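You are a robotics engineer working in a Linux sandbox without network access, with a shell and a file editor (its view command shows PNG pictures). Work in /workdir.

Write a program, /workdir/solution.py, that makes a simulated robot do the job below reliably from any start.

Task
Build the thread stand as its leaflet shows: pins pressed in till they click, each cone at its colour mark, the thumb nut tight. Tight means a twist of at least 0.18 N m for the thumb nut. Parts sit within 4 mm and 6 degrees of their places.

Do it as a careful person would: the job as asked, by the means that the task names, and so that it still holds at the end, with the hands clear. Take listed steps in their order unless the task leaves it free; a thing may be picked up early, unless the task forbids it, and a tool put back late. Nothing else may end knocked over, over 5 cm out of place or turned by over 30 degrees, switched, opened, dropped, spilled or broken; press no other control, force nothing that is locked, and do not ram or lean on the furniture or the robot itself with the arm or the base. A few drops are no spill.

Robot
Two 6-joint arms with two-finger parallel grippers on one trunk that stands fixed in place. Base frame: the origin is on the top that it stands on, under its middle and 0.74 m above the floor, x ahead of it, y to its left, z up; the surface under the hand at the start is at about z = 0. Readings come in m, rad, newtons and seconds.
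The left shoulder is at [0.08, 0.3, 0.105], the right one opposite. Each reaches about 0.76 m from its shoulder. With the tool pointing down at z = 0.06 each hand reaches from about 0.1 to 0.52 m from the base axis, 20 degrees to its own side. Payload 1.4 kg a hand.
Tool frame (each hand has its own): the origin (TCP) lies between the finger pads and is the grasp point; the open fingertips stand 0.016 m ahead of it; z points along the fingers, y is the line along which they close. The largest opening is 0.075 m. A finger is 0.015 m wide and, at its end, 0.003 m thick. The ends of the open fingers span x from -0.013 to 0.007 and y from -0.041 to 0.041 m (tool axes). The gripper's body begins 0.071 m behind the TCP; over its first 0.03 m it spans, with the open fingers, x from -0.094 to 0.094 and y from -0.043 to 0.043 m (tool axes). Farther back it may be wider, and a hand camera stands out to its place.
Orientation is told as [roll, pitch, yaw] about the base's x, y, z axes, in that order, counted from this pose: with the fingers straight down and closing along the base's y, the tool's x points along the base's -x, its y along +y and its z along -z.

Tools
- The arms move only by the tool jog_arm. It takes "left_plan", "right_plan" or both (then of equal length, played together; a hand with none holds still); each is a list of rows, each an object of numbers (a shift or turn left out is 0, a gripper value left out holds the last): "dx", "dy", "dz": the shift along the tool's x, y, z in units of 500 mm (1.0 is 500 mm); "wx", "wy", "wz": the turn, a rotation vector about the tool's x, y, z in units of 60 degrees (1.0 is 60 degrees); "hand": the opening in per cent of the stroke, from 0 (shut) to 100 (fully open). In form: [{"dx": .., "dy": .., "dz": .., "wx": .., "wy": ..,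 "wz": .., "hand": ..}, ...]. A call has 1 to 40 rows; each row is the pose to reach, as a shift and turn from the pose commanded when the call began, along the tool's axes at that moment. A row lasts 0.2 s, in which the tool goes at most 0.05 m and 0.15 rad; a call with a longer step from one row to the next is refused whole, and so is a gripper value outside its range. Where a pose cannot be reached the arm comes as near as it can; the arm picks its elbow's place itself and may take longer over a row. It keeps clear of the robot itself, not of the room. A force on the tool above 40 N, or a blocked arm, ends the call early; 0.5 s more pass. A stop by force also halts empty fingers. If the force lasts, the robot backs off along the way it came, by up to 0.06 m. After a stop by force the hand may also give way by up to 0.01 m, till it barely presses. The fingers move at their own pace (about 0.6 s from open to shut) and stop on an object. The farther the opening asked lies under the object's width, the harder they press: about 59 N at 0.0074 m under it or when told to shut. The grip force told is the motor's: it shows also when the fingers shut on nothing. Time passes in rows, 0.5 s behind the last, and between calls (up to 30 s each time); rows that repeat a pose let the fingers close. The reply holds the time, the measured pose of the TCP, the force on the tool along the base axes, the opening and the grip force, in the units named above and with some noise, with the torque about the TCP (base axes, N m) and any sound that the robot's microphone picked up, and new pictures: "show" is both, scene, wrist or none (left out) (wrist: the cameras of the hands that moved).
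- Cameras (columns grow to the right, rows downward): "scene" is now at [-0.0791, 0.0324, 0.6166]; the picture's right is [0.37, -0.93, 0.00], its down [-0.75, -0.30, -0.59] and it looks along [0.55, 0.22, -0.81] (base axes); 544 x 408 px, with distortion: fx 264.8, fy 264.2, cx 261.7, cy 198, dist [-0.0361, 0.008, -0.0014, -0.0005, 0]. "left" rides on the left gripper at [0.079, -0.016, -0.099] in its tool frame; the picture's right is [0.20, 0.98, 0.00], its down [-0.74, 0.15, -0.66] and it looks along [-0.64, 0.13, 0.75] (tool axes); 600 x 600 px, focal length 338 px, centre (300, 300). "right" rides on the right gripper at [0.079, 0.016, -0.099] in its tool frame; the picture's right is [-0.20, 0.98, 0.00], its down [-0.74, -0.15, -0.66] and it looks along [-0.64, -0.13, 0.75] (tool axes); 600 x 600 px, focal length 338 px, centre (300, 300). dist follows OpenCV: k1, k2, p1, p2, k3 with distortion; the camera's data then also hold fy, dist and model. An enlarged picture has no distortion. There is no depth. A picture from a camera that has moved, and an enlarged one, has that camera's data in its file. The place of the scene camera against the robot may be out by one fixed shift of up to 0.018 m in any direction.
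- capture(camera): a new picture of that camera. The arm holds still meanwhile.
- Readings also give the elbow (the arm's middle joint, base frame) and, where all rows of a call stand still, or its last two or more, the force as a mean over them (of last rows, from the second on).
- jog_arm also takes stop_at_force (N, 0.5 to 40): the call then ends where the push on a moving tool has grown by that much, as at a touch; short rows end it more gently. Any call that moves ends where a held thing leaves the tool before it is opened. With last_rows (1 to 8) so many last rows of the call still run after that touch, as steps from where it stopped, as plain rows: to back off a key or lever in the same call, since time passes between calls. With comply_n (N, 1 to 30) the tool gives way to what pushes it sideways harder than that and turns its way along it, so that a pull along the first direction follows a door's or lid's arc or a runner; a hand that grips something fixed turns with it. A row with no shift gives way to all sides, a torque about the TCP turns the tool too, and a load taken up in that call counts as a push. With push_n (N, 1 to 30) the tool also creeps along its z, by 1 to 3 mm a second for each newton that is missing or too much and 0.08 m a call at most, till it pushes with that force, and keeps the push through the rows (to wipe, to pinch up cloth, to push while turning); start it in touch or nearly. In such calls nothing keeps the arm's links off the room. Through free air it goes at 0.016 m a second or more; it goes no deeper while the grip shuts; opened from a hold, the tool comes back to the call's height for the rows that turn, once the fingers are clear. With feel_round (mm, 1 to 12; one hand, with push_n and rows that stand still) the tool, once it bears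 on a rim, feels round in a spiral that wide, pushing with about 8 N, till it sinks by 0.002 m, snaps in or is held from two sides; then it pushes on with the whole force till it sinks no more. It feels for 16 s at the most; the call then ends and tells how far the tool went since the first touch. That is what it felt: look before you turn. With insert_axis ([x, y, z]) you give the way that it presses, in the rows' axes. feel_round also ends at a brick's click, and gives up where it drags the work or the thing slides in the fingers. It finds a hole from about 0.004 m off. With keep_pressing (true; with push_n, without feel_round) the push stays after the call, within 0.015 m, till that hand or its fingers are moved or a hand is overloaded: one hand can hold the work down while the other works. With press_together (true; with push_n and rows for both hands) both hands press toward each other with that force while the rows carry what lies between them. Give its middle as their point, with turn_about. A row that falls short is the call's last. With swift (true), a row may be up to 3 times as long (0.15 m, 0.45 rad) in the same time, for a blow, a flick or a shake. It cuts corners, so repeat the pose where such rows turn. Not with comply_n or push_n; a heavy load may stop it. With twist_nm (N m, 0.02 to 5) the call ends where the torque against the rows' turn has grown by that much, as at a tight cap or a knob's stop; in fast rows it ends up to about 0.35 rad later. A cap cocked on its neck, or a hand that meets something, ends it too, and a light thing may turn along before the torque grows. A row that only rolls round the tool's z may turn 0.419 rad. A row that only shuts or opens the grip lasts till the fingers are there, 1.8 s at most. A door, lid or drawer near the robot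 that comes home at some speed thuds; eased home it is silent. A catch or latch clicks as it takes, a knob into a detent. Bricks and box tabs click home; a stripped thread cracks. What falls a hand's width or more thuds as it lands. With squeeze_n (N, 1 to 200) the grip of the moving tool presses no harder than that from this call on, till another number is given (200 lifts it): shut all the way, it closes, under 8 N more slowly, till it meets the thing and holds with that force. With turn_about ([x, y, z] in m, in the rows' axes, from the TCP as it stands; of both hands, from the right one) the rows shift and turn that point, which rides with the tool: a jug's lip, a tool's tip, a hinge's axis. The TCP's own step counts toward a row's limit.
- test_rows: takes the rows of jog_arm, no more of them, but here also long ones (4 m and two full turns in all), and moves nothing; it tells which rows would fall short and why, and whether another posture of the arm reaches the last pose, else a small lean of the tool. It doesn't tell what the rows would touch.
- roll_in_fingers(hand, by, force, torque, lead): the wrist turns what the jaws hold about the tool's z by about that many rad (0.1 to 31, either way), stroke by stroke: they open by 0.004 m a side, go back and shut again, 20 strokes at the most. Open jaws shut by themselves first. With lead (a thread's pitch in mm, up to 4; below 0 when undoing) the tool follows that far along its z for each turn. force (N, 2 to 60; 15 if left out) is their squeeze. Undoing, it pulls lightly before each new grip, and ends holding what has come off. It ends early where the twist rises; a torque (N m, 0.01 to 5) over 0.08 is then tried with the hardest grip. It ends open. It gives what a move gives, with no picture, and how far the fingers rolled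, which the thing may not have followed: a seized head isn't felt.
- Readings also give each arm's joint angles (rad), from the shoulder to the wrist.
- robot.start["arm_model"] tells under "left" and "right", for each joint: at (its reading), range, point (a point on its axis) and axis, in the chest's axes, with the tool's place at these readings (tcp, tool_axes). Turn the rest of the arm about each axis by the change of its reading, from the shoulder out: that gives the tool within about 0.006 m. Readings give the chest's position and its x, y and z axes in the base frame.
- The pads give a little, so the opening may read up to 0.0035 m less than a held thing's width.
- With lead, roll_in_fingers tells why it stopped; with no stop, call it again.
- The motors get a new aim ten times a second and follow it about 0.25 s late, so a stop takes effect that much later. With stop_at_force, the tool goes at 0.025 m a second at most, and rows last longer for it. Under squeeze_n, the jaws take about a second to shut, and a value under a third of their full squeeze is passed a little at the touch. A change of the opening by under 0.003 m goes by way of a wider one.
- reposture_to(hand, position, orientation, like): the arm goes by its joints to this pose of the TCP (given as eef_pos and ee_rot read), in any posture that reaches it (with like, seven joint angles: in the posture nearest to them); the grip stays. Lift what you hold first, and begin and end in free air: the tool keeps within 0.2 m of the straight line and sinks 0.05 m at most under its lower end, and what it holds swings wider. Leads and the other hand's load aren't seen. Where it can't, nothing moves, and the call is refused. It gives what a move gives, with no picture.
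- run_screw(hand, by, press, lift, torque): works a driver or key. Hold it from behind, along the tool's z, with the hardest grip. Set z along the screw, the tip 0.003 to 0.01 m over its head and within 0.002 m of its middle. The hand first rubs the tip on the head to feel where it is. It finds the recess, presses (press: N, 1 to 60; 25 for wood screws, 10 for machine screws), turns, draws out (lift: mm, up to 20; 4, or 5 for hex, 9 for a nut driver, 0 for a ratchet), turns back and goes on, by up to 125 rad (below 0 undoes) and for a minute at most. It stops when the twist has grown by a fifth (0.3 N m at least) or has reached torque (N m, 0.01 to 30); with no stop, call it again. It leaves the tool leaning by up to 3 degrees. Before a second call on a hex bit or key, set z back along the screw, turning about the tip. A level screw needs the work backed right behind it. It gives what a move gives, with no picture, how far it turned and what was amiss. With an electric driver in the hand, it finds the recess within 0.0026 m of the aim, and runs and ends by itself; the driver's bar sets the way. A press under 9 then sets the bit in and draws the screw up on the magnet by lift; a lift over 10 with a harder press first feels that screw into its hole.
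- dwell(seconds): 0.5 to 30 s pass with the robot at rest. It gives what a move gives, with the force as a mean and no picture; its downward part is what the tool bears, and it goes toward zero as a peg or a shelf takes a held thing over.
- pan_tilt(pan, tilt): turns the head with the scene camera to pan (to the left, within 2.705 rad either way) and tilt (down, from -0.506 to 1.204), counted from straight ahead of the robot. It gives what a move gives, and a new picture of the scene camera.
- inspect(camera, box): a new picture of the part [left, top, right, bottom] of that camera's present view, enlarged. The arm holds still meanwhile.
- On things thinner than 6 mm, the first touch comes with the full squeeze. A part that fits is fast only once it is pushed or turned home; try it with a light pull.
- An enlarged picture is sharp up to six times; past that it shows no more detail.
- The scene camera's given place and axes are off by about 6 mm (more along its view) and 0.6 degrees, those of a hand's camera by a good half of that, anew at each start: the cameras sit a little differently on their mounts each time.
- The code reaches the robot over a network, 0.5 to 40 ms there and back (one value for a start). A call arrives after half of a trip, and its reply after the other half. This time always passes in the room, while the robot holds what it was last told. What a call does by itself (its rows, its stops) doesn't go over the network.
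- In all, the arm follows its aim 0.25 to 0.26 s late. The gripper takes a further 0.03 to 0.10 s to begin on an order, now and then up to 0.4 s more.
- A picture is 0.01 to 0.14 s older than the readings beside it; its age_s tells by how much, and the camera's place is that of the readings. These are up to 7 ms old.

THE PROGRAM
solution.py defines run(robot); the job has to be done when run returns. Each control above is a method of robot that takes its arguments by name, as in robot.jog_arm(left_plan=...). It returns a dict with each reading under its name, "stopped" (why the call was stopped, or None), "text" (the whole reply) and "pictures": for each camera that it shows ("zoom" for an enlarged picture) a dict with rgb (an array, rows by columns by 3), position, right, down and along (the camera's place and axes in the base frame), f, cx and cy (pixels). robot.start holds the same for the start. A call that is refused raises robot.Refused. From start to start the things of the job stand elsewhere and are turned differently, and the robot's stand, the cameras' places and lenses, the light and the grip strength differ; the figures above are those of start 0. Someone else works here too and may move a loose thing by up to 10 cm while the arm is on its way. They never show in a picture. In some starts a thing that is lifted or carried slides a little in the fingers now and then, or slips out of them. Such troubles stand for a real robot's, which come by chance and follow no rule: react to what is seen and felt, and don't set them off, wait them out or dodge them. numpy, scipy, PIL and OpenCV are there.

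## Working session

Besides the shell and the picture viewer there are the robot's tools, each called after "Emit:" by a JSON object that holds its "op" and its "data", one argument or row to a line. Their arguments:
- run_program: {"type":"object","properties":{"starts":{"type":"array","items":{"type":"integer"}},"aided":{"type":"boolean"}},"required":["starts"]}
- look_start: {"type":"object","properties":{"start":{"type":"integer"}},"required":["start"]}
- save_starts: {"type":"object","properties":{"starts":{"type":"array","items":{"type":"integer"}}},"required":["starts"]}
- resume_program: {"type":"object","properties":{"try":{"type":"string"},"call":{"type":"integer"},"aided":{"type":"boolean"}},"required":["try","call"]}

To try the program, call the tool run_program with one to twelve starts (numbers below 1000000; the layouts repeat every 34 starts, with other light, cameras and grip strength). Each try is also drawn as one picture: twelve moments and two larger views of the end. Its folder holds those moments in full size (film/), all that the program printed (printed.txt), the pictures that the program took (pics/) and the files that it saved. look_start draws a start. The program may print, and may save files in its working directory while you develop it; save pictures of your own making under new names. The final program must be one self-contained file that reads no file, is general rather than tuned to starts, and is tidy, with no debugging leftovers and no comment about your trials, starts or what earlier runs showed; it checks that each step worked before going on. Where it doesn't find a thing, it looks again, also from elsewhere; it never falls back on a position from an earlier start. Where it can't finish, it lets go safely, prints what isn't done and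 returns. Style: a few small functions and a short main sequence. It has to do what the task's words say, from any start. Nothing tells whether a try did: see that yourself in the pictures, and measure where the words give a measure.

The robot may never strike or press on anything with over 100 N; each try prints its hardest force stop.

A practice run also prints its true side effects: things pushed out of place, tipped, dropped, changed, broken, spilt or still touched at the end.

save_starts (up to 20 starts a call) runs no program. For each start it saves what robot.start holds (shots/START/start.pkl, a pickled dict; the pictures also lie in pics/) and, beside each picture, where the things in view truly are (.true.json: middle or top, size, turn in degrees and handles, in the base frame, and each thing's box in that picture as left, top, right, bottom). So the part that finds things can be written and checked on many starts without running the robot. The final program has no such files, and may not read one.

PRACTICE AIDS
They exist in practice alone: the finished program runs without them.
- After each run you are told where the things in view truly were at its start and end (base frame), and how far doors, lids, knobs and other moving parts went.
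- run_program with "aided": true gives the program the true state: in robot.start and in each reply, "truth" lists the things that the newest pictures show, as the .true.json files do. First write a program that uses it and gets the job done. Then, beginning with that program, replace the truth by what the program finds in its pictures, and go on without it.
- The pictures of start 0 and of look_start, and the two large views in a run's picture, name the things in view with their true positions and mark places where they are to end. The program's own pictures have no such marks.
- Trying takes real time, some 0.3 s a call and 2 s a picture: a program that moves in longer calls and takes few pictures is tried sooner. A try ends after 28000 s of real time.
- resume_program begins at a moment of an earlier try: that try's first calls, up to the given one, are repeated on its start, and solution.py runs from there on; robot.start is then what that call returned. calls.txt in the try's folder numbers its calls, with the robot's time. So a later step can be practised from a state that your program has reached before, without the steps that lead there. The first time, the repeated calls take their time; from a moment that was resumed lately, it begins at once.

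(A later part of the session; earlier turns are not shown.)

View /workdir/runs/032_start97/film.png

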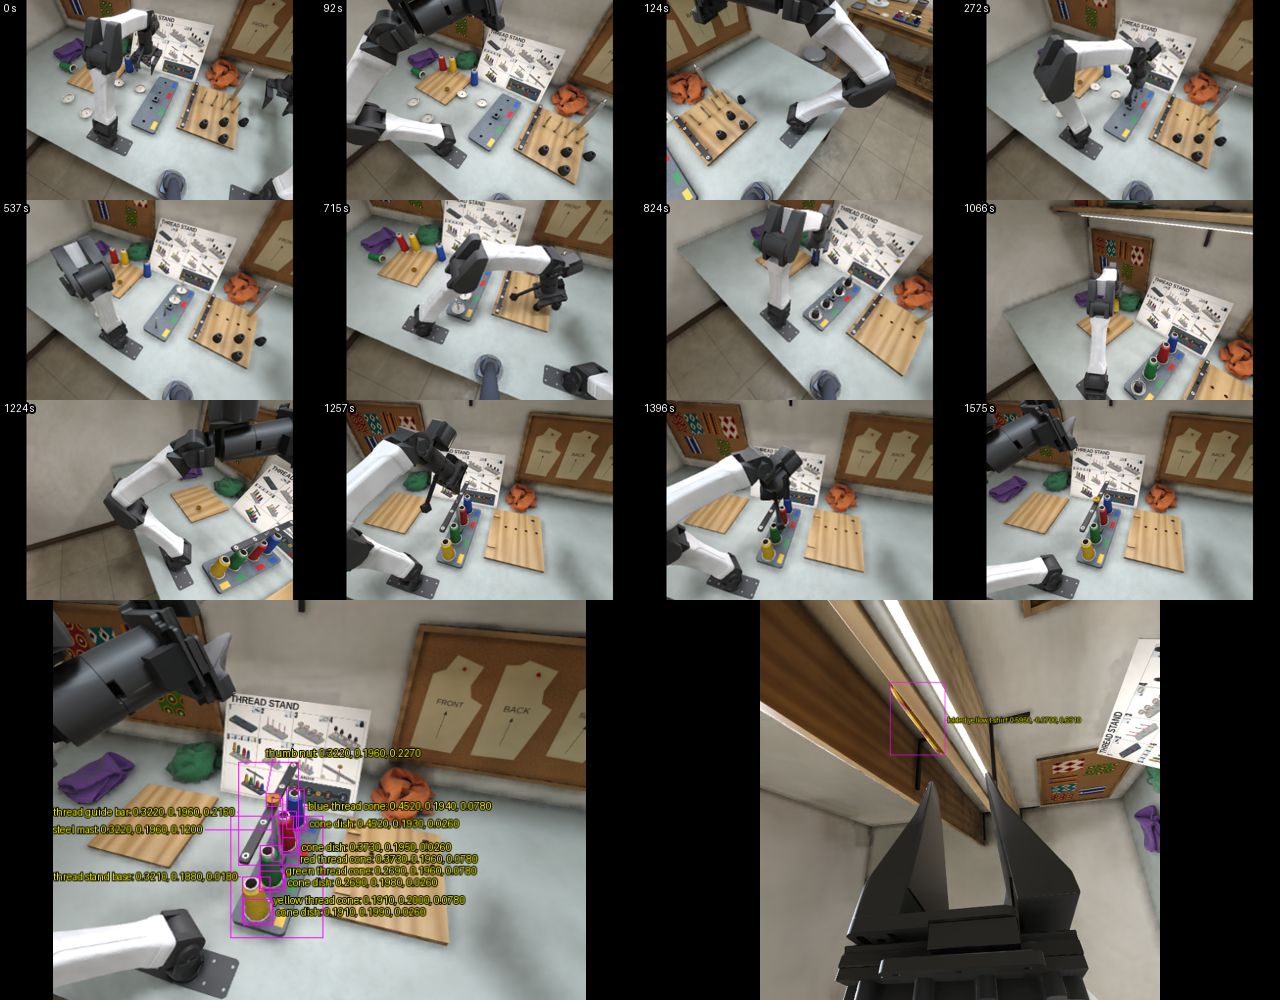

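Emit:
{"op": "run_program", "data": {
  "starts": [106,107,108,109,110,111,112,113,114,115,116,117]
}}

```text
start 106: the program ran to its end; ended at 1440 s after 798 calls; force stops 0; side effects: none; picture: runs/035_start106/film.png
truly, at the start (base frame, m): thread stand base middle [0.268, 0.16, 0.018], turned -64.0 degrees; cone dish middle [0.278, 0.568, 0.019], turned 90.0 degrees; cone holder middle [0.331, -0.197, 0.036], turned -130.0 degrees; yellow thread cone middle [0.458, 0.48, 0.067], turned 90.0 degrees; cone dish middle [0.097, 0.514, 0.007], turned 75.0 degrees; cone holder middle [0.471, 0.025, 0.02], turned -154.0 degrees; green thread cone middle [0.387, 0.643, 0.055], turned 155.0 degrees; cone dish middle [0.289, 0.464, 0.019], turned 73.0 degrees; cone holder middle [0.456, -0.35, 0.015], turned -166.0 degrees; red thread cone middle [0.472, 0.583, 0.067], turned 81.0 degrees; cone dish middle [0.163, 0.415, 0.007], turned 47.0 degrees; cone holder middle [0.198, -0.214, 0.02], turned 140.0 degrees; blue thread cone middle [0.424, 0.398, 0.067], turned 104.0 degrees; steel mast middle [0.48, -0.255, 0.117], turned -90.0 degrees; thread guide bar middle [0.37, -0.068, 0.028], turned 0.0 degrees; spool pin middle [0.405, -0.12, 0.052], turned 90.0 degrees
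truly, at the end (base frame, m): thread stand base middle [0.268, 0.16, 0.018], turned -64.0 degrees; cone dish middle [0.297, 0.117, 0.026], turned 10.0 degrees; cone holder middle [0.251, 0.211, 0.043], turned -59.0 degrees; yellow thread cone middle [0.217, 0.28, 0.078], turned 79.0 degrees; cone dish middle [0.252, 0.211, 0.026], turned -95.0 degrees; green thread cone middle [0.251, 0.21, 0.078], turned 121.0 degrees; cone dish middle [0.332, 0.047, 0.026], turned -21.0 degrees; cone holder middle [0.331, 0.047, 0.043], turned -106.0 degrees; red thread cone middle [0.296, 0.116, 0.078], turned 25.0 degrees; cone dish middle [0.218, 0.28, 0.026], turned -138.0 degrees; cone holder middle [0.297, 0.117, 0.043], turned -134.0 degrees; blue thread cone middle [0.331, 0.048, 0.078], turned 50.0 degrees; steel mast middle [0.275, 0.164, 0.12], turned -65.0 degrees; thread guide bar middle [0.275, 0.164, 0.216], turned -62.0 degrees; spool pin middle [0.218, 0.28, 0.055], turned 85.0 degrees; spool pin middle [0.297, 0.117, 0.055], turned 146.0 degrees
The thread stand is built.

start 107: the program ran to its end; ended at 1449 s after 831 calls; force stops 0; side effects: none; picture: runs/035_start107/film.png
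truly, at the start (base frame, m): thread stand base middle [0.36, 0.255, 0.018], turned -90.0 degrees; cone dish middle [0.258, 0.685, 0.019], turned -104.0 degrees; cone holder middle [0.486, 0.117, 0.02], turned -82.0 degrees; yellow thread cone middle [0.451, 0.522, 0.067], turned -18.0 degrees; cone dish middle [0.086, 0.483, 0.007], turned -114.0 degrees; cone holder middle [0.196, -0.195, 0.02], turned 7.0 degrees; green thread cone middle [0.351, 0.648, 0.067], turned -104.0 degrees; cone dish middle [0.357, 0.463, 0.019], turned -2.0 degrees; cone holder middle [0.222, 0.154, 0.02], turned 113.0 degrees; red thread cone middle [0.463, 0.682, 0.067], turned 63.0 degrees; cone dish middle [0.176, 0.387, 0.007], turned -132.0 degrees; cone holder middle [0.449, -0.015, 0.036], turned -43.0 degrees; blue thread cone middle [0.473, 0.429, 0.055], turned -21.0 degrees; steel mast middle [0.48, -0.155, 0.117], turned -90.0 degrees; thread guide bar middle [0.37, 0.032, 0.028], turned 0.0 degrees; spool pin middle [0.405, -0.02, 0.052], turned 90.0 degrees
truly, at the end (base frame, m): thread stand base middle [0.36, 0.255, 0.018], turned -90.0 degrees; cone dish middle [0.368, 0.204, 0.026], turned -117.0 degrees; yellow thread cone middle [0.367, 0.386, 0.078], turned -6.0 degrees; cone dish middle [0.368, 0.385, 0.026], turned 135.0 degrees; green thread cone middle [0.368, 0.309, 0.078], turned -164.0 degrees; cone dish middle [0.368, 0.125, 0.026], turned 29.0 degrees; red thread cone middle [0.368, 0.203, 0.078], turned 1.0 degrees; cone dish middle [0.368, 0.308, 0.026], turned 159.0 degrees; blue thread cone middle [0.368, 0.126, 0.078], turned -58.0 degrees; steel mast middle [0.368, 0.255, 0.12], turned -92.0 degrees; thread guide bar middle [0.368, 0.255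, 0.216], turned -88.0 degrees; thumb nut middle [0.368, 0.255, 0.227], turned 91.0 degrees; folded blue t-shirt middle [0.605, -0.066, 0.63], turned -91.0 degrees; folded yellow t-shirt middle [0.595, -0.07, 0.651], turned -89.0 degrees; dress form foot middle [0.67, 0.255, 0.637], turned -90.0 degrees
The thread stand is built.

start 108: the program ran to its end; ended at 1488 s after 823 calls; force stops 0; side effects: none; picture: runs/035_start108/film.png
truly, at the start (base frame, m): thread stand base middle [0.31, 0.055, 0.018], turned -90.0 degrees; cone dish middle [0.142, 0.48, 0.007], turned -13.0 degrees; cone holder middle [0.291, -0.215, 0.036], turned -91.0 degrees; yellow thread cone middle [0.42, 0.369, 0.067], turned -115.0 degrees; cone dish middle [0.249, 0.375, 0.019], turned -133.0 degrees; cone holder middle [0.116, -0.182, 0.02], turned -105.0 degrees; green thread cone middle [0.323, 0.6, 0.023], turned -10.0 degrees; cone dish middle [0.171, 0.2, 0.007], turned -162.0 degrees; cone holder middle [0.185, -0.111, 0.02], turned -162.0 degrees; red thread cone middle [0.436, 0.459, 0.067], turned 122.0 degrees; cone dish middle [0.138, 0.065, 0.007], turned -40.0 degrees; cone holder middle [0.307, -0.274, 0.036], turned 1.0 degrees; blue thread cone middle [0.408, 0.292, 0.067], turned 90.0 degrees; steel mast middle [0.43, -0.355, 0.117], turned -90.0 degrees; thread guide bar middle [0.32, -0.168, 0.028], turned 0.0 degrees; spool pin middle [0.355, -0.22, 0.052], turned 90.0 degrees
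truly, at the end (base frame, m): thread stand base middle [0.31, 0.055, 0.018], turned -90.0 degrees; cone dish middle [0.317, 0.185, 0.026], turned -147.0 degrees; cone holder middle [0.317, 0.003, 0.043], turned -81.0 degrees; yellow thread cone middle [0.318, 0.185, 0.078], turned -153.0 degrees; cone dish middle [0.318, 0.003, 0.026], turned 123.0 degrees; green thread cone middle [0.317, 0.108, 0.078], turned -60.0 degrees; cone dish middle [0.318, 0.107, 0.026], turned 124.0 degrees; cone holder middle [0.318, 0.186, 0.043], turned -93.0 degrees; red thread cone middle [0.318, 0.003, 0.078], turned 31.0 degrees; cone dish middle [0.318, -0.075, 0.026], turned -100.0 degrees; cone holder middle [0.317, 0.107, 0.043], turned 36.0 degrees; blue thread cone middle [0.318, -0.075, 0.078], turned 36.0 degrees; steel mast middle [0.318, 0.055, 0.12], turned -93.0 degrees; thread guide bar middle [0.318, 0.055, 0.216], turned 91.0 degrees; spool pin middle [0.318, 0.107, 0.055], turned 135.0 degrees; spool pin middle [0.318, 0.186, 0.055], turned 150.0 degrees
The thread stand is built.

start 109: the program ran to its end; ended at 1414 s after 760 calls; force stops 0; side effects: none; picture: runs/035_start109/film.png
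truly, at the start (base frame, m): thread stand base middle [0.27, -0.12, 0.018], turned 17.0 degrees; cone dish middle [0.261, 0.336, 0.007], turned 130.0 degrees; cone holder middle [0.353, -0.571, 0.036], turned 116.0 degrees; yellow thread cone middle [0.438, 0.178, 0.067], turned -87.0 degrees; cone dish middle [0.152, 0.148, 0.007], turned 13.0 degrees; cone holder middle [0.252, -0.456, 0.036], turned 126.0 degrees; green thread cone middle [0.322, 0.388, 0.022], turned -16.0 degrees; cone dish middle [0.133, 0.037, 0.007], turned -102.0 degrees; cone holder middle [0.197, -0.513, 0.02], turned -18.0 degrees; red thread cone middle [0.471, 0.276, 0.067], turned -65.0 degrees; cone dish middle [0.335, 0.056, 0.019], turned -109.0 degrees; cone holder middle [0.199, -0.622, 0.02], turned -71.0 degrees; blue thread cone middle [0.446, 0.079, 0.067], turned 112.0 degrees; steel mast middle [0.48, -0.555, 0.117], turned -90.0 degrees; thread guide bar middle [0.37, -0.368, 0.028], turned 0.0 degrees; spool pin middle [0.405, -0.42, 0.052], turned 90.0 degrees
truly, at the end (base frame, m): thread stand base middle [0.27, -0.12, 0.018], turned 17.0 degrees; cone dish middle [0.218, -0.127, 0.026], turned -63.0 degrees; cone holder middle [0.392, -0.075, 0.043], turned -179.0 degrees; yellow thread cone middle [0.144, -0.15, 0.078], turned -173.0 degrees; cone dish middle [0.144, -0.15, 0.026], turned -77.0 degrees; cone holder middle [0.318, -0.097, 0.043], turned -149.0 degrees; green thread cone middle [0.217, -0.127, 0.078], turned 9.0 degrees; cone dish middle [0.318, -0.097, 0.026], turned 4.0 degrees; cone holder middle [0.143, -0.15, 0.043], turned -22.0 degrees; red thread cone middle [0.318, -0.096, 0.078], turned -119.0 degrees; cone dish middle [0.392,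 -0.074, 0.026], turned -107.0 degrees; cone holder middle [0.217, -0.127, 0.043], turned 40.0 degrees; blue thread cone middle [0.391, -0.076, 0.078], turned 107.0 degrees; steel mast middle [0.268, -0.112, 0.12], turned 17.0 degrees; thread guide bar middle [0.268, -0.112, 0.216], turned 20.0 degrees; spool pin middle [0.217, -0.127, 0.055], turned 137.0 degrees
The thread stand is built.

start 110: the program ran to its end; ended at 1555 s after 898 calls; force stops 0; side effects: none; picture: runs/035_start110/film.png
truly, at the start (base frame, m): thread stand base middle [0.438, -0.263, 0.018], turned -86.0 degrees; cone dish middle [0.146, -0.022, 0.007], turned 81.0 degrees; cone holder middle [0.329, -0.611, 0.036], turned 48.0 degrees; yellow thread cone middle [0.429, 0.087, 0.067], turned -36.0 degrees; cone dish middle [0.187, 0.114, 0.007], turned 111.0 degrees; cone holder middle [0.187, -0.344, 0.02], turned 116.0 degrees; green thread cone middle [0.332, 0.198, 0.067], turned 4.0 degrees; cone dish middle [0.22, -0.275, 0.007], turned -3.0 degrees; cone holder middle [0.192, -0.684, 0.02], turned -69.0 degrees; red thread cone middle [0.485, 0.284, 0.034], turned 167.0 degrees; cone dish middle [0.174, 0.232, 0.007], turned -43.0 degrees; cone holder middle [0.398, -0.738, 0.02], turned -102.0 degrees; blue thread cone middle [0.463, -0.121, 0.04], turned -13.0 degrees; steel mast middle [0.48, -0.655, 0.117], turned -90.0 degrees; thread guide bar middle [0.37, -0.468, 0.028], turned 0.0 degrees; spool pin middle [0.405, -0.52, 0.052], turned 90.0 degrees
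truly, at the end (base frame, m): thread stand base middle [0.438, -0.263, 0.018], turned -86.0 degrees; cone dish middle [0.45, -0.314, 0.026], turned -36.0 degrees; cone holder middle [0.437, -0.133, 0.043], turned 135.0 degrees; yellow thread cone middle [0.436, -0.132, 0.078], turned -72.0 degrees; cone dish middle [0.455, -0.392, 0.026], turned 44.0 degrees; cone holder middle [0.442, -0.21, 0.043], turned -174.0 degrees; green thread cone middle [0.442, -0.209, 0.078], turned -54.0 degrees; cone dish middle [0.443, -0.21, 0.026], turned 83.0 degrees; cone holder middle [0.454, -0.392, 0.043], turned -48.0 degrees; red thread cone middle [0.449, -0.313, 0.078], turned -119.0 degrees; cone dish middle [0.437, -0.133, 0.026], turned 159.0 degrees; cone holder middle [0.449, -0.314, 0.043], turned -38.0 degrees; blue thread cone middle [0.453, -0.391, 0.078], turned 129.0 degrees; steel mast middle [0.446, -0.263, 0.12], turned -87.0 degrees; thread guide bar middle [0.446, -0.263, 0.216], turned 96.0 degrees; spool pin middle [0.437, -0.133, 0.055], turned 154.0 degrees
The thread stand is built.

start 111: the program ran to its end; ended at 1421 s after 778 calls; force stops 0; side effects: none; picture: runs/035_start111/film.png
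truly, at the start (base frame, m): thread stand base middle [0.255, 0.032, 0.018], turned -4.0 degrees; cone dish middle [0.188, 0.164, 0.007], turned 11.0 degrees; cone holder middle [0.505, -0.314, 0.036], turned -43.0 degrees; yellow thread cone middle [0.422, 0.284, 0.067], turned -57.0 degrees; cone dish middle [0.235, 0.265, 0.017], turned -28.0 degrees; cone holder middle [0.245, -0.552, 0.02], turned 87.0 degrees; green thread cone middle [0.315, 0.443, 0.055], turned -52.0 degrees; cone dish middle [0.219, -0.099, 0.007], turned -39.0 degrees; cone holder middle [0.207, -0.181, 0.02], turned -101.0 degrees; red thread cone middle [0.556, 0.495, 0.023], turned 172.0 degrees; cone dish middle [0.368, 0.192, 0.019], turned 90.0 degrees; cone holder middle [0.166, -0.255, 0.02], turned 27.0 degrees; blue thread cone middle [0.458, 0.192, 0.067], turned 90.0 degrees; steel mast middle [0.48, -0.455, 0.117], turned -90.0 degrees; thread guide bar middle [0.37, -0.268, 0.028], turned 0.0 degrees; spool pin middle [0.405, -0.32, 0.052], turned 90.0 degrees
truly, at the end (base frame, m): thread stand base middle [0.255, 0.032, 0.018], turned -4.0 degrees; cone dish middle [0.308, 0.036, 0.026], turned -8.0 degrees; yellow thread cone middle [0.126, 0.049, 0.078], turned -133.0 degrees; cone dish middle [0.126, 0.05, 0.026], turned -77.0 degrees; cone holder middle [0.307, 0.036, 0.043], turned -153.0 degrees; green thread cone middle [0.205, 0.043, 0.078], turned -138.0 degrees; cone dish middle [0.386, 0.032, 0.026], turned -28.0 degrees; cone holder middle [0.386, 0.032, 0.043], turned -76.0 degrees; red thread cone middle [0.307, 0.036, 0.078], turned 161.0 degrees; cone dish middle [0.204, 0.044, 0.026], turned 86.0 degrees; cone holder middle [0.126, 0.049, 0.043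], turned 35.0 degrees; blue thread cone middle [0.386, 0.032, 0.078], turned 79.0 degrees; steel mast middle [0.256, 0.04, 0.12], turned -4.0 degrees; thread guide bar middle [0.256, 0.04, 0.216], turned -1.0 degrees; spool pin middle [0.385, 0.032, 0.055], turned 147.0 degrees; spool pin middle [0.308, 0.036, 0.055], turned 161.0 degrees
Trouble with the bar: found no place to hand the bar over.
The thread stand is built.

start 112: the program ran to its end; ended at 1349 s after 837 calls; force stops 0; side effects: none; picture: runs/035_start112/film.png
truly, at the start (base frame, m): thread stand base middle [0.345, 0.117, 0.018], turned -88.0 degrees; cone dish middle [0.33, 0.659, 0.007], turned -93.0 degrees; cone holder middle [0.194, 0.119, 0.02], turned -41.0 degrees; yellow thread cone middle [0.48, 0.48, 0.067], turned 86.0 degrees; cone dish middle [0.319, 0.437, 0.019], turned -29.0 degrees; cone holder middle [0.472, -0.38, 0.02], turned 99.0 degrees; green thread cone middle [0.338, 0.532, 0.067], turned -169.0 degrees; cone dish middle [0.251, 0.528, 0.019], turned -79.0 degrees; cone holder middle [0.268, -0.193, 0.036], turned 125.0 degrees; red thread cone middle [0.422, 0.591, 0.055], turned 109.0 degrees; cone dish middle [0.147, 0.215, 0.007], turned -164.0 degrees; cone holder middle [0.234, 0.056, 0.02], turned 22.0 degrees; blue thread cone middle [0.467, 0.38, 0.067], turned 131.0 degrees; steel mast middle [0.48, -0.305, 0.117], turned -90.0 degrees; thread guide bar middle [0.37, -0.118, 0.028], turned 0.0 degrees; spool pin middle [0.405, -0.17, 0.052], turned 90.0 degrees
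truly, at the end (base frame, m): thread stand base middle [0.345, 0.117, 0.018], turned -88.0 degrees; cone dish middle [0.352, 0.17, 0.026], turned -92.0 degrees; cone holder middle [0.351, 0.17, 0.043], turned -34.0 degrees; yellow thread cone middle [0.348, 0.249, 0.078], turned 50.0 degrees; cone dish middle [0.355, 0.065, 0.026], turned -100.0 degrees; cone holder middle [0.356, -0.013, 0.043], turned -172.0 degrees; green thread cone middle [0.35, 0.17, 0.078], turned 120.0 degrees; cone dish middle [0.357, -0.013, 0.026], turned -57.0 degrees; cone holder middle [0.354, 0.066, 0.043], turned 152.0 degrees; red thread cone middle [0.355, 0.066, 0.078], turned 48.0 degrees; cone dish middle [0.349, 0.248, 0.026], turned -88.0 degrees; cone holder middle [0.348, 0.248, 0.043], turned 74.0 degrees; blue thread cone middle [0.356, -0.013, 0.078], turned 72.0 degrees; steel mast middle [0.353, 0.117, 0.12], turned -88.0 degrees; thread guide bar middle [0.384, -0.07, 0.004], turned -3.0 degrees; spool pin middle [0.348, 0.248, 0.055], turned 136.0 degrees
Trouble with the bar: stopped in row 8 (right hand): the held thing left the tool.
Trouble with the bar: found no way to bring the bar.
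Trouble with the bar: the bar is not where it was.
Trouble with the bar: found no way to bring the bar.
Trouble with the bar: found no way to bring the bar.
Trouble with the bar: the bar is not where it was.
Trouble with the bar: found no way to bring the bar.
Trouble with the bar: found no way to bring the bar.
Trouble with the bar: the bar is not where it was.
Trouble with the bar: found no way to bring the bar.
Trouble with the bar: found no way to bring the bar.
Trouble with the bar: the bar is not where it was.
Trouble with the bar: found no way to bring the bar.
Trouble with the bar: found no way to bring the bar.
Trouble with the bar: the bar is not where it was.
Trouble with the bar: found no way to bring the bar.
Trouble with the bar: found no way to bring the bar.
Trouble with the bar: the bar is not where it was.
Trouble with the bar: found no way to bring the bar.
Trouble with the bar: found no way to bring the bar.
Trouble with the bar: the bar is not where it was.
Trouble with the bar: found no way to bring the bar.
Trouble with the bar: found no way to bring the bar.
Trouble with the bar: the bar is not where it was.
Trouble with the bar: found no way to bring the bar.
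Giving up, as the bar could not be fitted. Not done: fitting the bar, fitting the nut, tightening the nut, squaring the bar.

start 113: the program ran to its end; ended at 1945 s after 1026 calls; force stops 0; side effects: none; picture: runs/035_start113/film.png
truly, at the start (base frame, m): thread stand base middle [0.252, 0.109, 0.018], turned 6.0 degrees; cone dish middle [0.12, 0.433, 0.007], turned 117.0 degrees; cone holder middle [0.297, -0.345, 0.02], turned -6.0 degrees; yellow thread cone middle [0.458, 0.48, 0.067], turned 90.0 degrees; cone dish middle [0.23, 0.254, 0.007], turned -120.0 degrees; cone holder middle [0.202, -0.14, 0.026], turned 49.0 degrees; green thread cone middle [0.289, 0.722, 0.022], turned 175.0 degrees; cone dish middle [0.451, 0.666, 0.007], turned 95.0 degrees; cone holder middle [0.454, -0.02, 0.02], turned -90.0 degrees; red thread cone middle [0.491, 0.549, 0.067], turned -166.0 degrees; cone dish middle [0.187, 0.644, 0.007], turned -78.0 degrees; cone holder middle [0.237, -0.243, 0.036], turned 145.0 degrees; blue thread cone middle [0.458, 0.392, 0.067], turned 90.0 degrees; steel mast middle [0.48, -0.255, 0.117], turned -90.0 degrees; thread guide bar middle [0.37, -0.068, 0.028], turned 0.0 degrees; spool pin middle [0.405, -0.12, 0.052], turned 90.0 degrees
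truly, at the end (base frame, m): thread stand base middle [0.252, 0.109, 0.018], turned 6.0 degrees; cone dish middle [0.123, 0.103, 0.026], turned 40.0 degrees; cone holder middle [0.302, 0.123, 0.043], turned 67.0 degrees; yellow thread cone middle [0.122, 0.103, 0.078], turned 7.0 degrees; cone dish middle [0.2, 0.111, 0.026], turned -69.0 degrees; cone holder middle [0.123, 0.102, 0.043], turned 124.0 degrees; green thread cone middle [0.201, 0.111, 0.078], turned 90.0 degrees; cone dish middle [0.303, 0.123, 0.026], turned 38.0 degrees; cone holder middle [0.38, 0.133, 0.043], turned -18.0 degrees; red thread cone middle [0.302, 0.123, 0.078], turned 148.0 degrees; cone dish middle [0.38, 0.132, 0.026], turned -169.0 degrees; cone holder middle [0.2, 0.111, 0.043], turned 174.0 degrees; blue thread cone middle [0.381, 0.133, 0.078], turned 48.0 degrees; steel mast middle [0.251, 0.117, 0.12], turned 6.0 degrees; thread guide bar middle [0.251, 0.116, 0.216], turned 6.0 degrees; spool pin middle [0.302, 0.123, 0.055], turned 128.0 degrees
Trouble with the holder: the holder is not where it was.
Trouble with the holder: the holder is not where it was.
The thread stand is built.

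start 114: the program ran to its end; ended at 1436 s after 800 calls; force stops 0; side effects: none; picture: runs/035_start114/film.png
truly, at the start (base frame, m): thread stand base middle [0.265, 0.083, 0.018], turned -1.0 degrees; cone dish middle [0.292, 0.283, 0.019], turned 6.0 degrees; cone holder middle [0.178, -0.344, 0.02], turned 22.0 degrees; yellow thread cone middle [0.468, 0.366, 0.067], turned -137.0 degrees; cone dish middle [0.143, 0.45, 0.007], turned -177.0 degrees; cone holder middle [0.478, -0.249, 0.036], turned -96.0 degrees; cone dish middle [0.167, 0.309, 0.007], turned 13.0 degrees; cone holder middle [0.408, -0.082, 0.02], turned 101.0 degrees; red thread cone middle [0.459, 0.495, 0.067], turned 54.0 degrees; cone dish middle [0.275, 0.371, 0.019], turned -178.0 degrees; cone holder middle [0.323, -0.347, 0.036], turned -53.0 degrees; blue thread cone middle [0.45, 0.185, 0.022], turned 8.0 degrees; steel mast middle [0.48, -0.355, 0.117], turned -90.0 degrees; thread guide bar middle [0.37, -0.168, 0.028], turned 0.0 degrees; spool pin middle [0.405, -0.22, 0.052], turned 90.0 degrees; spool pin middle [0.405, -0.27, 0.052], turned 90.0 degrees
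truly, at the end (base frame, m): thread stand base middle [0.265, 0.083, 0.018], turned -1.0 degrees; cone dish middle [0.395, 0.089, 0.026], turned -41.0 degrees; cone holder middle [0.135, 0.093, 0.043], turned 106.0 degrees; yellow thread cone middle [0.135, 0.092, 0.078], turned 153.0 degrees; cone dish middle [0.213, 0.092, 0.026], turned 76.0 degrees; cone holder middle [0.317, 0.09, 0.043], turned -57.0 degrees; green thread cone middle [0.213, 0.091, 0.078], turned 92.0 degrees; cone dish middle [0.136, 0.093, 0.026], turned -150.0 degrees; red thread cone middle [0.316, 0.09, 0.078], turned 5.0 degrees; cone dish middle [0.318, 0.09, 0.026], turned 106.0 degrees; cone holder middle [0.213, 0.092, 0.043], turned 24.0 degrees; blue thread cone middle [0.394, 0.088, 0.078], turned 72.0 degrees; steel mast middle [0.266, 0.091, 0.12], turned 0.0 degrees; thread guide bar middle [0.266, 0.091, 0.216], turned -2.0 degrees; spool pin middle [0.317, 0.09, 0.055], turned 145.0 degrees; spool pin middle [0.395, 0.089, 0.055], turned 149.0 degrees
The thread stand is built.

start 115: the program ran to its end; ended at 1432 s after 785 calls; force stops 0; side effects: none; picture: runs/035_start115/film.png
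truly, at the start (base frame, m): thread stand base middle [0.262, -0.026, 0.018], turned 180.0 degrees; cone holder middle [0.257, -0.559, 0.02], turned -68.0 degrees; yellow thread cone middle [0.474, 0.344, 0.067], turned 39.0 degrees; cone dish middle [0.167, 0.209, 0.007], turned 177.0 degrees; cone holder middle [0.467, -0.569, 0.015], turned -175.0 degrees; green thread cone middle [0.303, 0.49, 0.022], turned 130.0 degrees; cone dish middle [0.278, 0.192, 0.019], turned 90.0 degrees; cone holder middle [0.335, -0.471, 0.036], turned -102.0 degrees; red thread cone middle [0.411, 0.451, 0.055], turned 26.0 degrees; cone dish middle [0.356, 0.216, 0.019], turned 108.0 degrees; cone holder middle [0.167, -0.417, 0.02], turned -85.0 degrees; blue thread cone middle [0.462, 0.161, 0.067], turned -124.0 degrees; steel mast middle [0.48, -0.455, 0.117], turned -90.0 degrees; thread guide bar middle [0.37, -0.268, 0.028], turned 0.0 degrees; spool pin middle [0.405, -0.32, 0.052], turned 90.0 degrees; spool pin middle [0.405, -0.37, 0.052], turned 90.0 degrees
truly, at the end (base frame, m): thread stand base middle [0.262, -0.026, 0.018], turned 180.0 degrees; cone dish middle [0.21, -0.034, 0.026], turned 92.0 degrees; cone holder middle [0.391, -0.033, 0.043], turned 2.0 degrees; yellow thread cone middle [0.391, -0.033, 0.078], turned -2.0 degrees; cone dish middle [0.132, -0.034, 0.026], turned 147.0 degrees; cone holder middle [0.131, -0.034, 0.043], turned -7.0 degrees; green thread cone middle [0.315, -0.034, 0.078], turned 135.0 degrees; cone dish middle [0.314, -0.033, 0.026], turned 60.0 degrees; cone holder middle [0.314, -0.034, 0.043], turned -59.0 degrees; red thread cone middle [0.211, -0.033, 0.078], turned -52.0 degrees; cone dish middle [0.392, -0.034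, 0.026], turned 77.0 degrees; cone holder middle [0.21, -0.033, 0.043], turned 33.0 degrees; blue thread cone middle [0.132, -0.034, 0.078], turned 162.0 degrees; steel mast middle [0.262, -0.033, 0.12], turned 1.0 degrees; thread guide bar middle [0.262, -0.034, 0.216], turned -2.0 degrees; spool pin middle [0.131, -0.034, 0.055], turned -180.0 degrees
The thread stand is built.

start 116: the program ran to its end; ended at 1570 s after 876 calls; force stops 0; side effects: none; picture: runs/035_start116/film.png
truly, at the start (base frame, m): thread stand base middle [0.348, 0.058, 0.018], turned -91.0 degrees; cone dish middle [0.138, 0.519, 0.007], turned 62.0 degrees; cone holder middle [0.183, -0.22, 0.02], turned 166.0 degrees; yellow thread cone middle [0.482, 0.377, 0.067], turned 144.0 degrees; cone dish middle [0.21, 0.14, 0.007], turned 115.0 degrees; cone holder middle [0.366, -0.44, 0.02], turned 74.0 degrees; cone dish middle [0.176, -0.006, 0.007], turned 61.0 degrees; cone holder middle [0.266, -0.465, 0.02], turned 116.0 degrees; red thread cone middle [0.467, 0.58, 0.031], turned -11.0 degrees; cone dish middle [0.276, 0.332, 0.019], turned -100.0 degrees; cone holder middle [0.186, -0.384, 0.02], turned -160.0 degrees; blue thread cone middle [0.51, 0.165, 0.022], turned -174.0 degrees; steel mast middle [0.48, -0.355, 0.117], turned -90.0 degrees; thread guide bar middle [0.37, -0.168, 0.028], turned 0.0 degrees; spool pin middle [0.405, -0.22, 0.052], turned 90.0 degrees; spool pin middle [0.405, -0.27, 0.052], turned 90.0 degrees
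truly, at the end (base frame, m): thread stand base middle [0.348, 0.058, 0.018], turned -91.0 degrees; cone dish middle [0.357, 0.188, 0.026], turned -59.0 degrees; yellow thread cone middle [0.355, 0.188, 0.078], turned 117.0 degrees; cone dish middle [0.356, 0.109, 0.026], turned 115.0 degrees; cone holder middle [0.354, 0.006, 0.043], turned 143.0 degrees; green thread cone middle [0.356, 0.11, 0.078], turned -69.0 degrees; cone dish middle [0.354, -0.072, 0.026], turned 45.0 degrees; red thread cone middle [0.355, 0.007, 0.078], turned -178.0 degrees; cone dish middle [0.355, 0.006, 0.026], turned 169.0 degrees; blue thread cone middle [0.353, -0.072, 0.078], turned 137.0 degrees; steel mast middle [0.356, 0.058, 0.12], turned -88.0 degrees; thread guide bar middle [0.356, 0.058, 0.216], turned 88.0 degrees; spool pin middle [0.356, 0.11, 0.055], turned 150.0 degrees; spool pin middle [0.357, 0.189, 0.055], turned 149.0 degrees; spool pin middle [0.354, 0.006, 0.055], turned 164.0 degrees; spool pin middle [0.353, -0.072, 0.055], turned 119.0 degrees
Trouble with the blue cone: the fingers don't get round the blue cone.
The thread stand is built.

start 117: the simulator could not run this start; take another
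```

View /workdir/runs/035_start112/film.png

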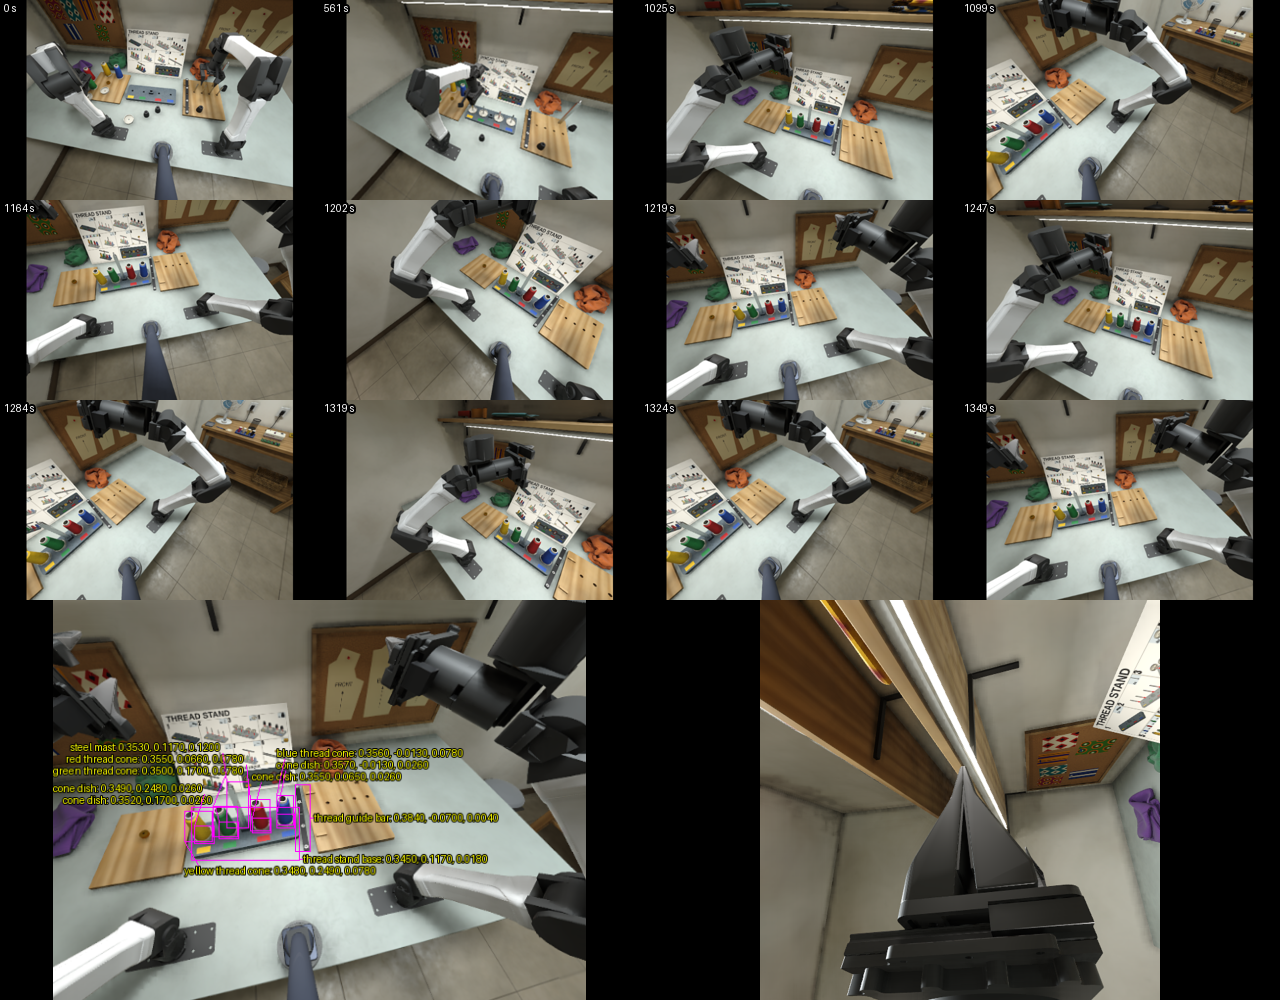

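Emit:
{"op": "save_starts", "data": {
  "starts": [112]
}}

```text
shots/112: start.pkl, pics/000_scene.true.json, pics/000_right.true.json, pics/000_left.true.json
```

```bash
cd /workdir; sed -n '1,/^class Arm/p' src/45_arm.py | grep -n "def clearance" -A26 | cut -d- -f2-; sed -n '/^def by_table/,$p' src/60_handling.py; grep -n "def hand_balls" -B12 -A14 src/20_solids.py | cut -d- -f2-; grep -n "def stances" -A22 src/*.py | cut -d- -f3-; grep -n '"bar"' src/25_parts.py; grep -n "def bar_edges" -A8 src/25_parts.py
```

```text
25:def clearance(world, hand, q, solids, width=None, load=None):
    """For many motor angles, how far the arm and its load keep from the solids, the table and the robot itself.

    After trouble, some of the margin round the robot is left to its own guard.
    """
    centres, radii = world.balls(hand, q, width, load)
    radii[:len(PADDING)] += PADDING
    outer, slack = centres[:, 4:], 0.003 * min(world.troubles, 3)
    gaps = [distance(outer, solids), distance(outer, GUARDED[hand]) + slack, outer[..., 2] - world.heap_height(outer)]
    own = ball_gaps(centres[:, LINKS:], radii[LINKS:], centres[:, :7], LINK_RADII[:7]) - 0.002 + slack
    return np.minimum((np.min(gaps, axis=0) - radii[4:]).min(-1), own)


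def row_lengths(hand, path):
    """The steps of a path of joint angles, as shares of the longest row."""
    poses = forward(hand, path)
    steps = six(inv(poses[:-1]) @ poses[1:])
    return np.max([norm(steps[:, :3], axis=1) / 0.05, norm(steps[:, 3:], axis=1) / 0.15,
                   abs(np.diff(path, axis=0)).max(1) / 0.2], axis=0)


def subdivided(path, counts):
    counts = np.broadcast_to(counts, len(path) - 1)
    return np.vstack([path[:1]] + [np.linspace(a, b, n + 1)[1:] for a, b, n in zip(path, path[1:], counts)])


def timed(hand, path, speed):
def by_table(world, part, hand, wanted):
    """Puts a part where it can be taken with a wanted grip. Tells False if there is no such way."""
    for places in resting_places(world, part, hand, wanted):
        places = [place for place in places if np.isfinite(place[0])]
        costs = ways_to_put(world, part, hand, places)[0] if places else np.inf
        if np.isfinite(costs + ways_to_take(world, part, hand)[0]).any():
            take(world, hand, part, costs)
            put_down(world, world.arms[hand], part, places)
            return True
    return False


def meetings(world, part, hand, wanted):
    """For each grip of the giving hand, the ways to hand a part over: cost, its pose, the taker's grip and tool."""
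    random, other = np.random.default_rng(0), OTHER[hand]
    poses = nudge(random.normal([0.26, 0, 0.26, 0, 0, 0], [0.05, 0.07, 0.05, 0.9, 0.9, 0], (3000, 6)))
    poses = poses @ spin(random.uniform(-np.pi, np.pi, 3000)) @ pose(-part.middle)
    points = carry(poses, part.balls[:, :3])
    poses = poses[np.minimum(distance(points, world.solids(part)), points[..., 2]).min(1) > 0.06]

    def costs_of(side, held):
        q = world.belief.motors(side, np.array([poses @ held, backed(poses @ held)]))
        return posture_costs(q, 0.2) + world.arms[side].qualms(q[1])

    def balls_of(side, held, *widths):
        balls = np.vstack([hand_balls(side, width) for width in widths])
        return carry(held, balls[:, :3]), balls[:, 3]

    wanted = np.broadcast_to(wanted, len(GRIPS[part.kind]))
    takers = [(wanted[k], GRIPS[part.kind][k], held) for k in np.argsort(wanted) if np.isfinite(wanted[k])
              for held in spins(part, 8) @ GRIPS[part.kind][k].pose]
    takers_balls = [balls_of(other, held, grip.width, grip.width + TAKING_GAP) for _, grip, held in takers]
    taking_costs = cache(lambda k: takers[k][0] + costs_of(other, takers[k][2]) + 0.4 * tilt(poses) ** 2)
    for grip in choices(world, part, hand):
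        giving, giver, ways = costs_of(hand, grip.pose), balls_of(hand, grip.pose, grip.width + LEAVING_GAP / 2), []
        for k, (_, taking, held) in enumerate(takers):
            gap = ball_gaps(*giver, *takers_balls[k]) if len(ways) < 25 * len(spins(part, 8)) else 0
            if gap > 0.005:
                costs = giving + taking_costs(k) + 0.012 * (1 + world.troubles) / gap
                ways += [(costs[m], poses[m], taking, held) for m in np.argsort(costs)[:3] if np.isfinite(costs[m])]
        yield sorted(ways, key=lambda way: way[0])


def by_hand(world, part, hand, wanted):
    """Passes a part to the other hand, which takes it with a wanted grip. Tells False if there is no such way."""
    giver, taker = world.arms[hand], world.arms[OTHER[hand]]
    costs = np.array([ways[0][0] if ways else np.inf for ways in meetings(world, part, hand, wanted[taker.hand])])
    if not np.isfinite(costs + ways_to_take(world, part, hand)[0]).any():
        return False
    take(world, hand, part, costs)
    for _, T, grip, held in next(meetings(world, part, hand, wanted[taker.hand])):
        q = {hand: giver.motors(T @ inv(world.belief.own(part))), taker.hand: taker.motors(T @ held)}
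        (ours, our_radii), (theirs, their_radii) = (world.balls(side, q[side]) for side in q)
        apart = min(ball_gaps(ours[:LINKS], LINK_RADII, theirs, their_radii),
                    ball_gaps(theirs[:LINKS], LINK_RADII, ours, our_radii))
        if min(apart, *(clearance(world, side, q[side][None], world.solids(side, part))[0] for side in q)) > 0.025:
            giver.travel(q[hand])
            check_hold(world, giver, part)
            seen(world, hand, part)
            reach_for(world, taker, part, world.where(part) @ held, grip.width + TAKING_GAP)
            grasp(world, taker, part, grip, TAKING_GAP)
            giver.withdraw(LEAVING_GAP)
            check_hold(world, taker, part)
            seen(world, taker.hand, part)
            return True
    raise Failed(f"found no place to hand the {part.name} over")


src/55_finding.py:69:def stances(part):
    """The poses in which a part may stand, lie or lean on a level plane, with its middle over the origin."""
    yaws, turns = turn(2, np.arange(0, 360, 18 if part.size < 0.07 else 6) * DEG), []
    for angle in TILTS[part.kind]:
        some = yaws[:30] if part.kind == "bar" else yaws[:1] if angle % 180 == 0 else yaws[::2] if angle < 40 else yaws
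        turns += list(some @ turn(0, angle * DEG))
    poses = pose(R=np.array(turns)) @ pose(-part.middle)
    return shifted(poses, -np.outer((carry(poses, part.balls[:, :3])[..., 2] - part.balls[:, 3]).min(1), UP))


def ground(world, places):
    """The height of the table, a board or the base under places."""
    heights = np.zeros(places.shape[:-1])
    for kind, top in (("board", BOARD_TOP), ("rack", RACK_TOP), ("base", BASE_TOP)):
        for slab in world.all(kind):
            heights[distance(places * [1, 1, 0] + 0.002 * UP, placed(slab.solids, world.where(slab))) < 0] = top
    return heights


def may_show(view, part, pixels, scale):
    """Which pixels have a part's colour, and edges around them; scale is in pixels a metre."""
    def around(mask, size):
        return view.at(cv2.blur(mask.astype("f4"), (int(size * scale) + 1,) * 2), pixels)
171:    "bar": (bar_edges, [block((-142, 142), (-9, 9), (0, 8))],
138:def bar_edges(eye, colour):
139-    face, count = 8 * (eye[2] > 0), int(abs(eye[2]) > 0.2 * norm(eye))
140-    rows = [block_outline(eye, (0, 0, 4), (136, 9, 4), ANY, (40, 0, 0), creases=True),
141-            oblong_edge(UP * face, 5.4, 5.4, DARK, 3 * count, 4 * count)]
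142-    return rows + [circle_edge((x / MM, 0, face), 6, LIGHT, 12 * count) for x in HOLES]
143-
144-
145-def nut_edges(eye, colour):
146-    shade = BRASS if abs(unit(eye)[2]) > 0.35 else ANY
```

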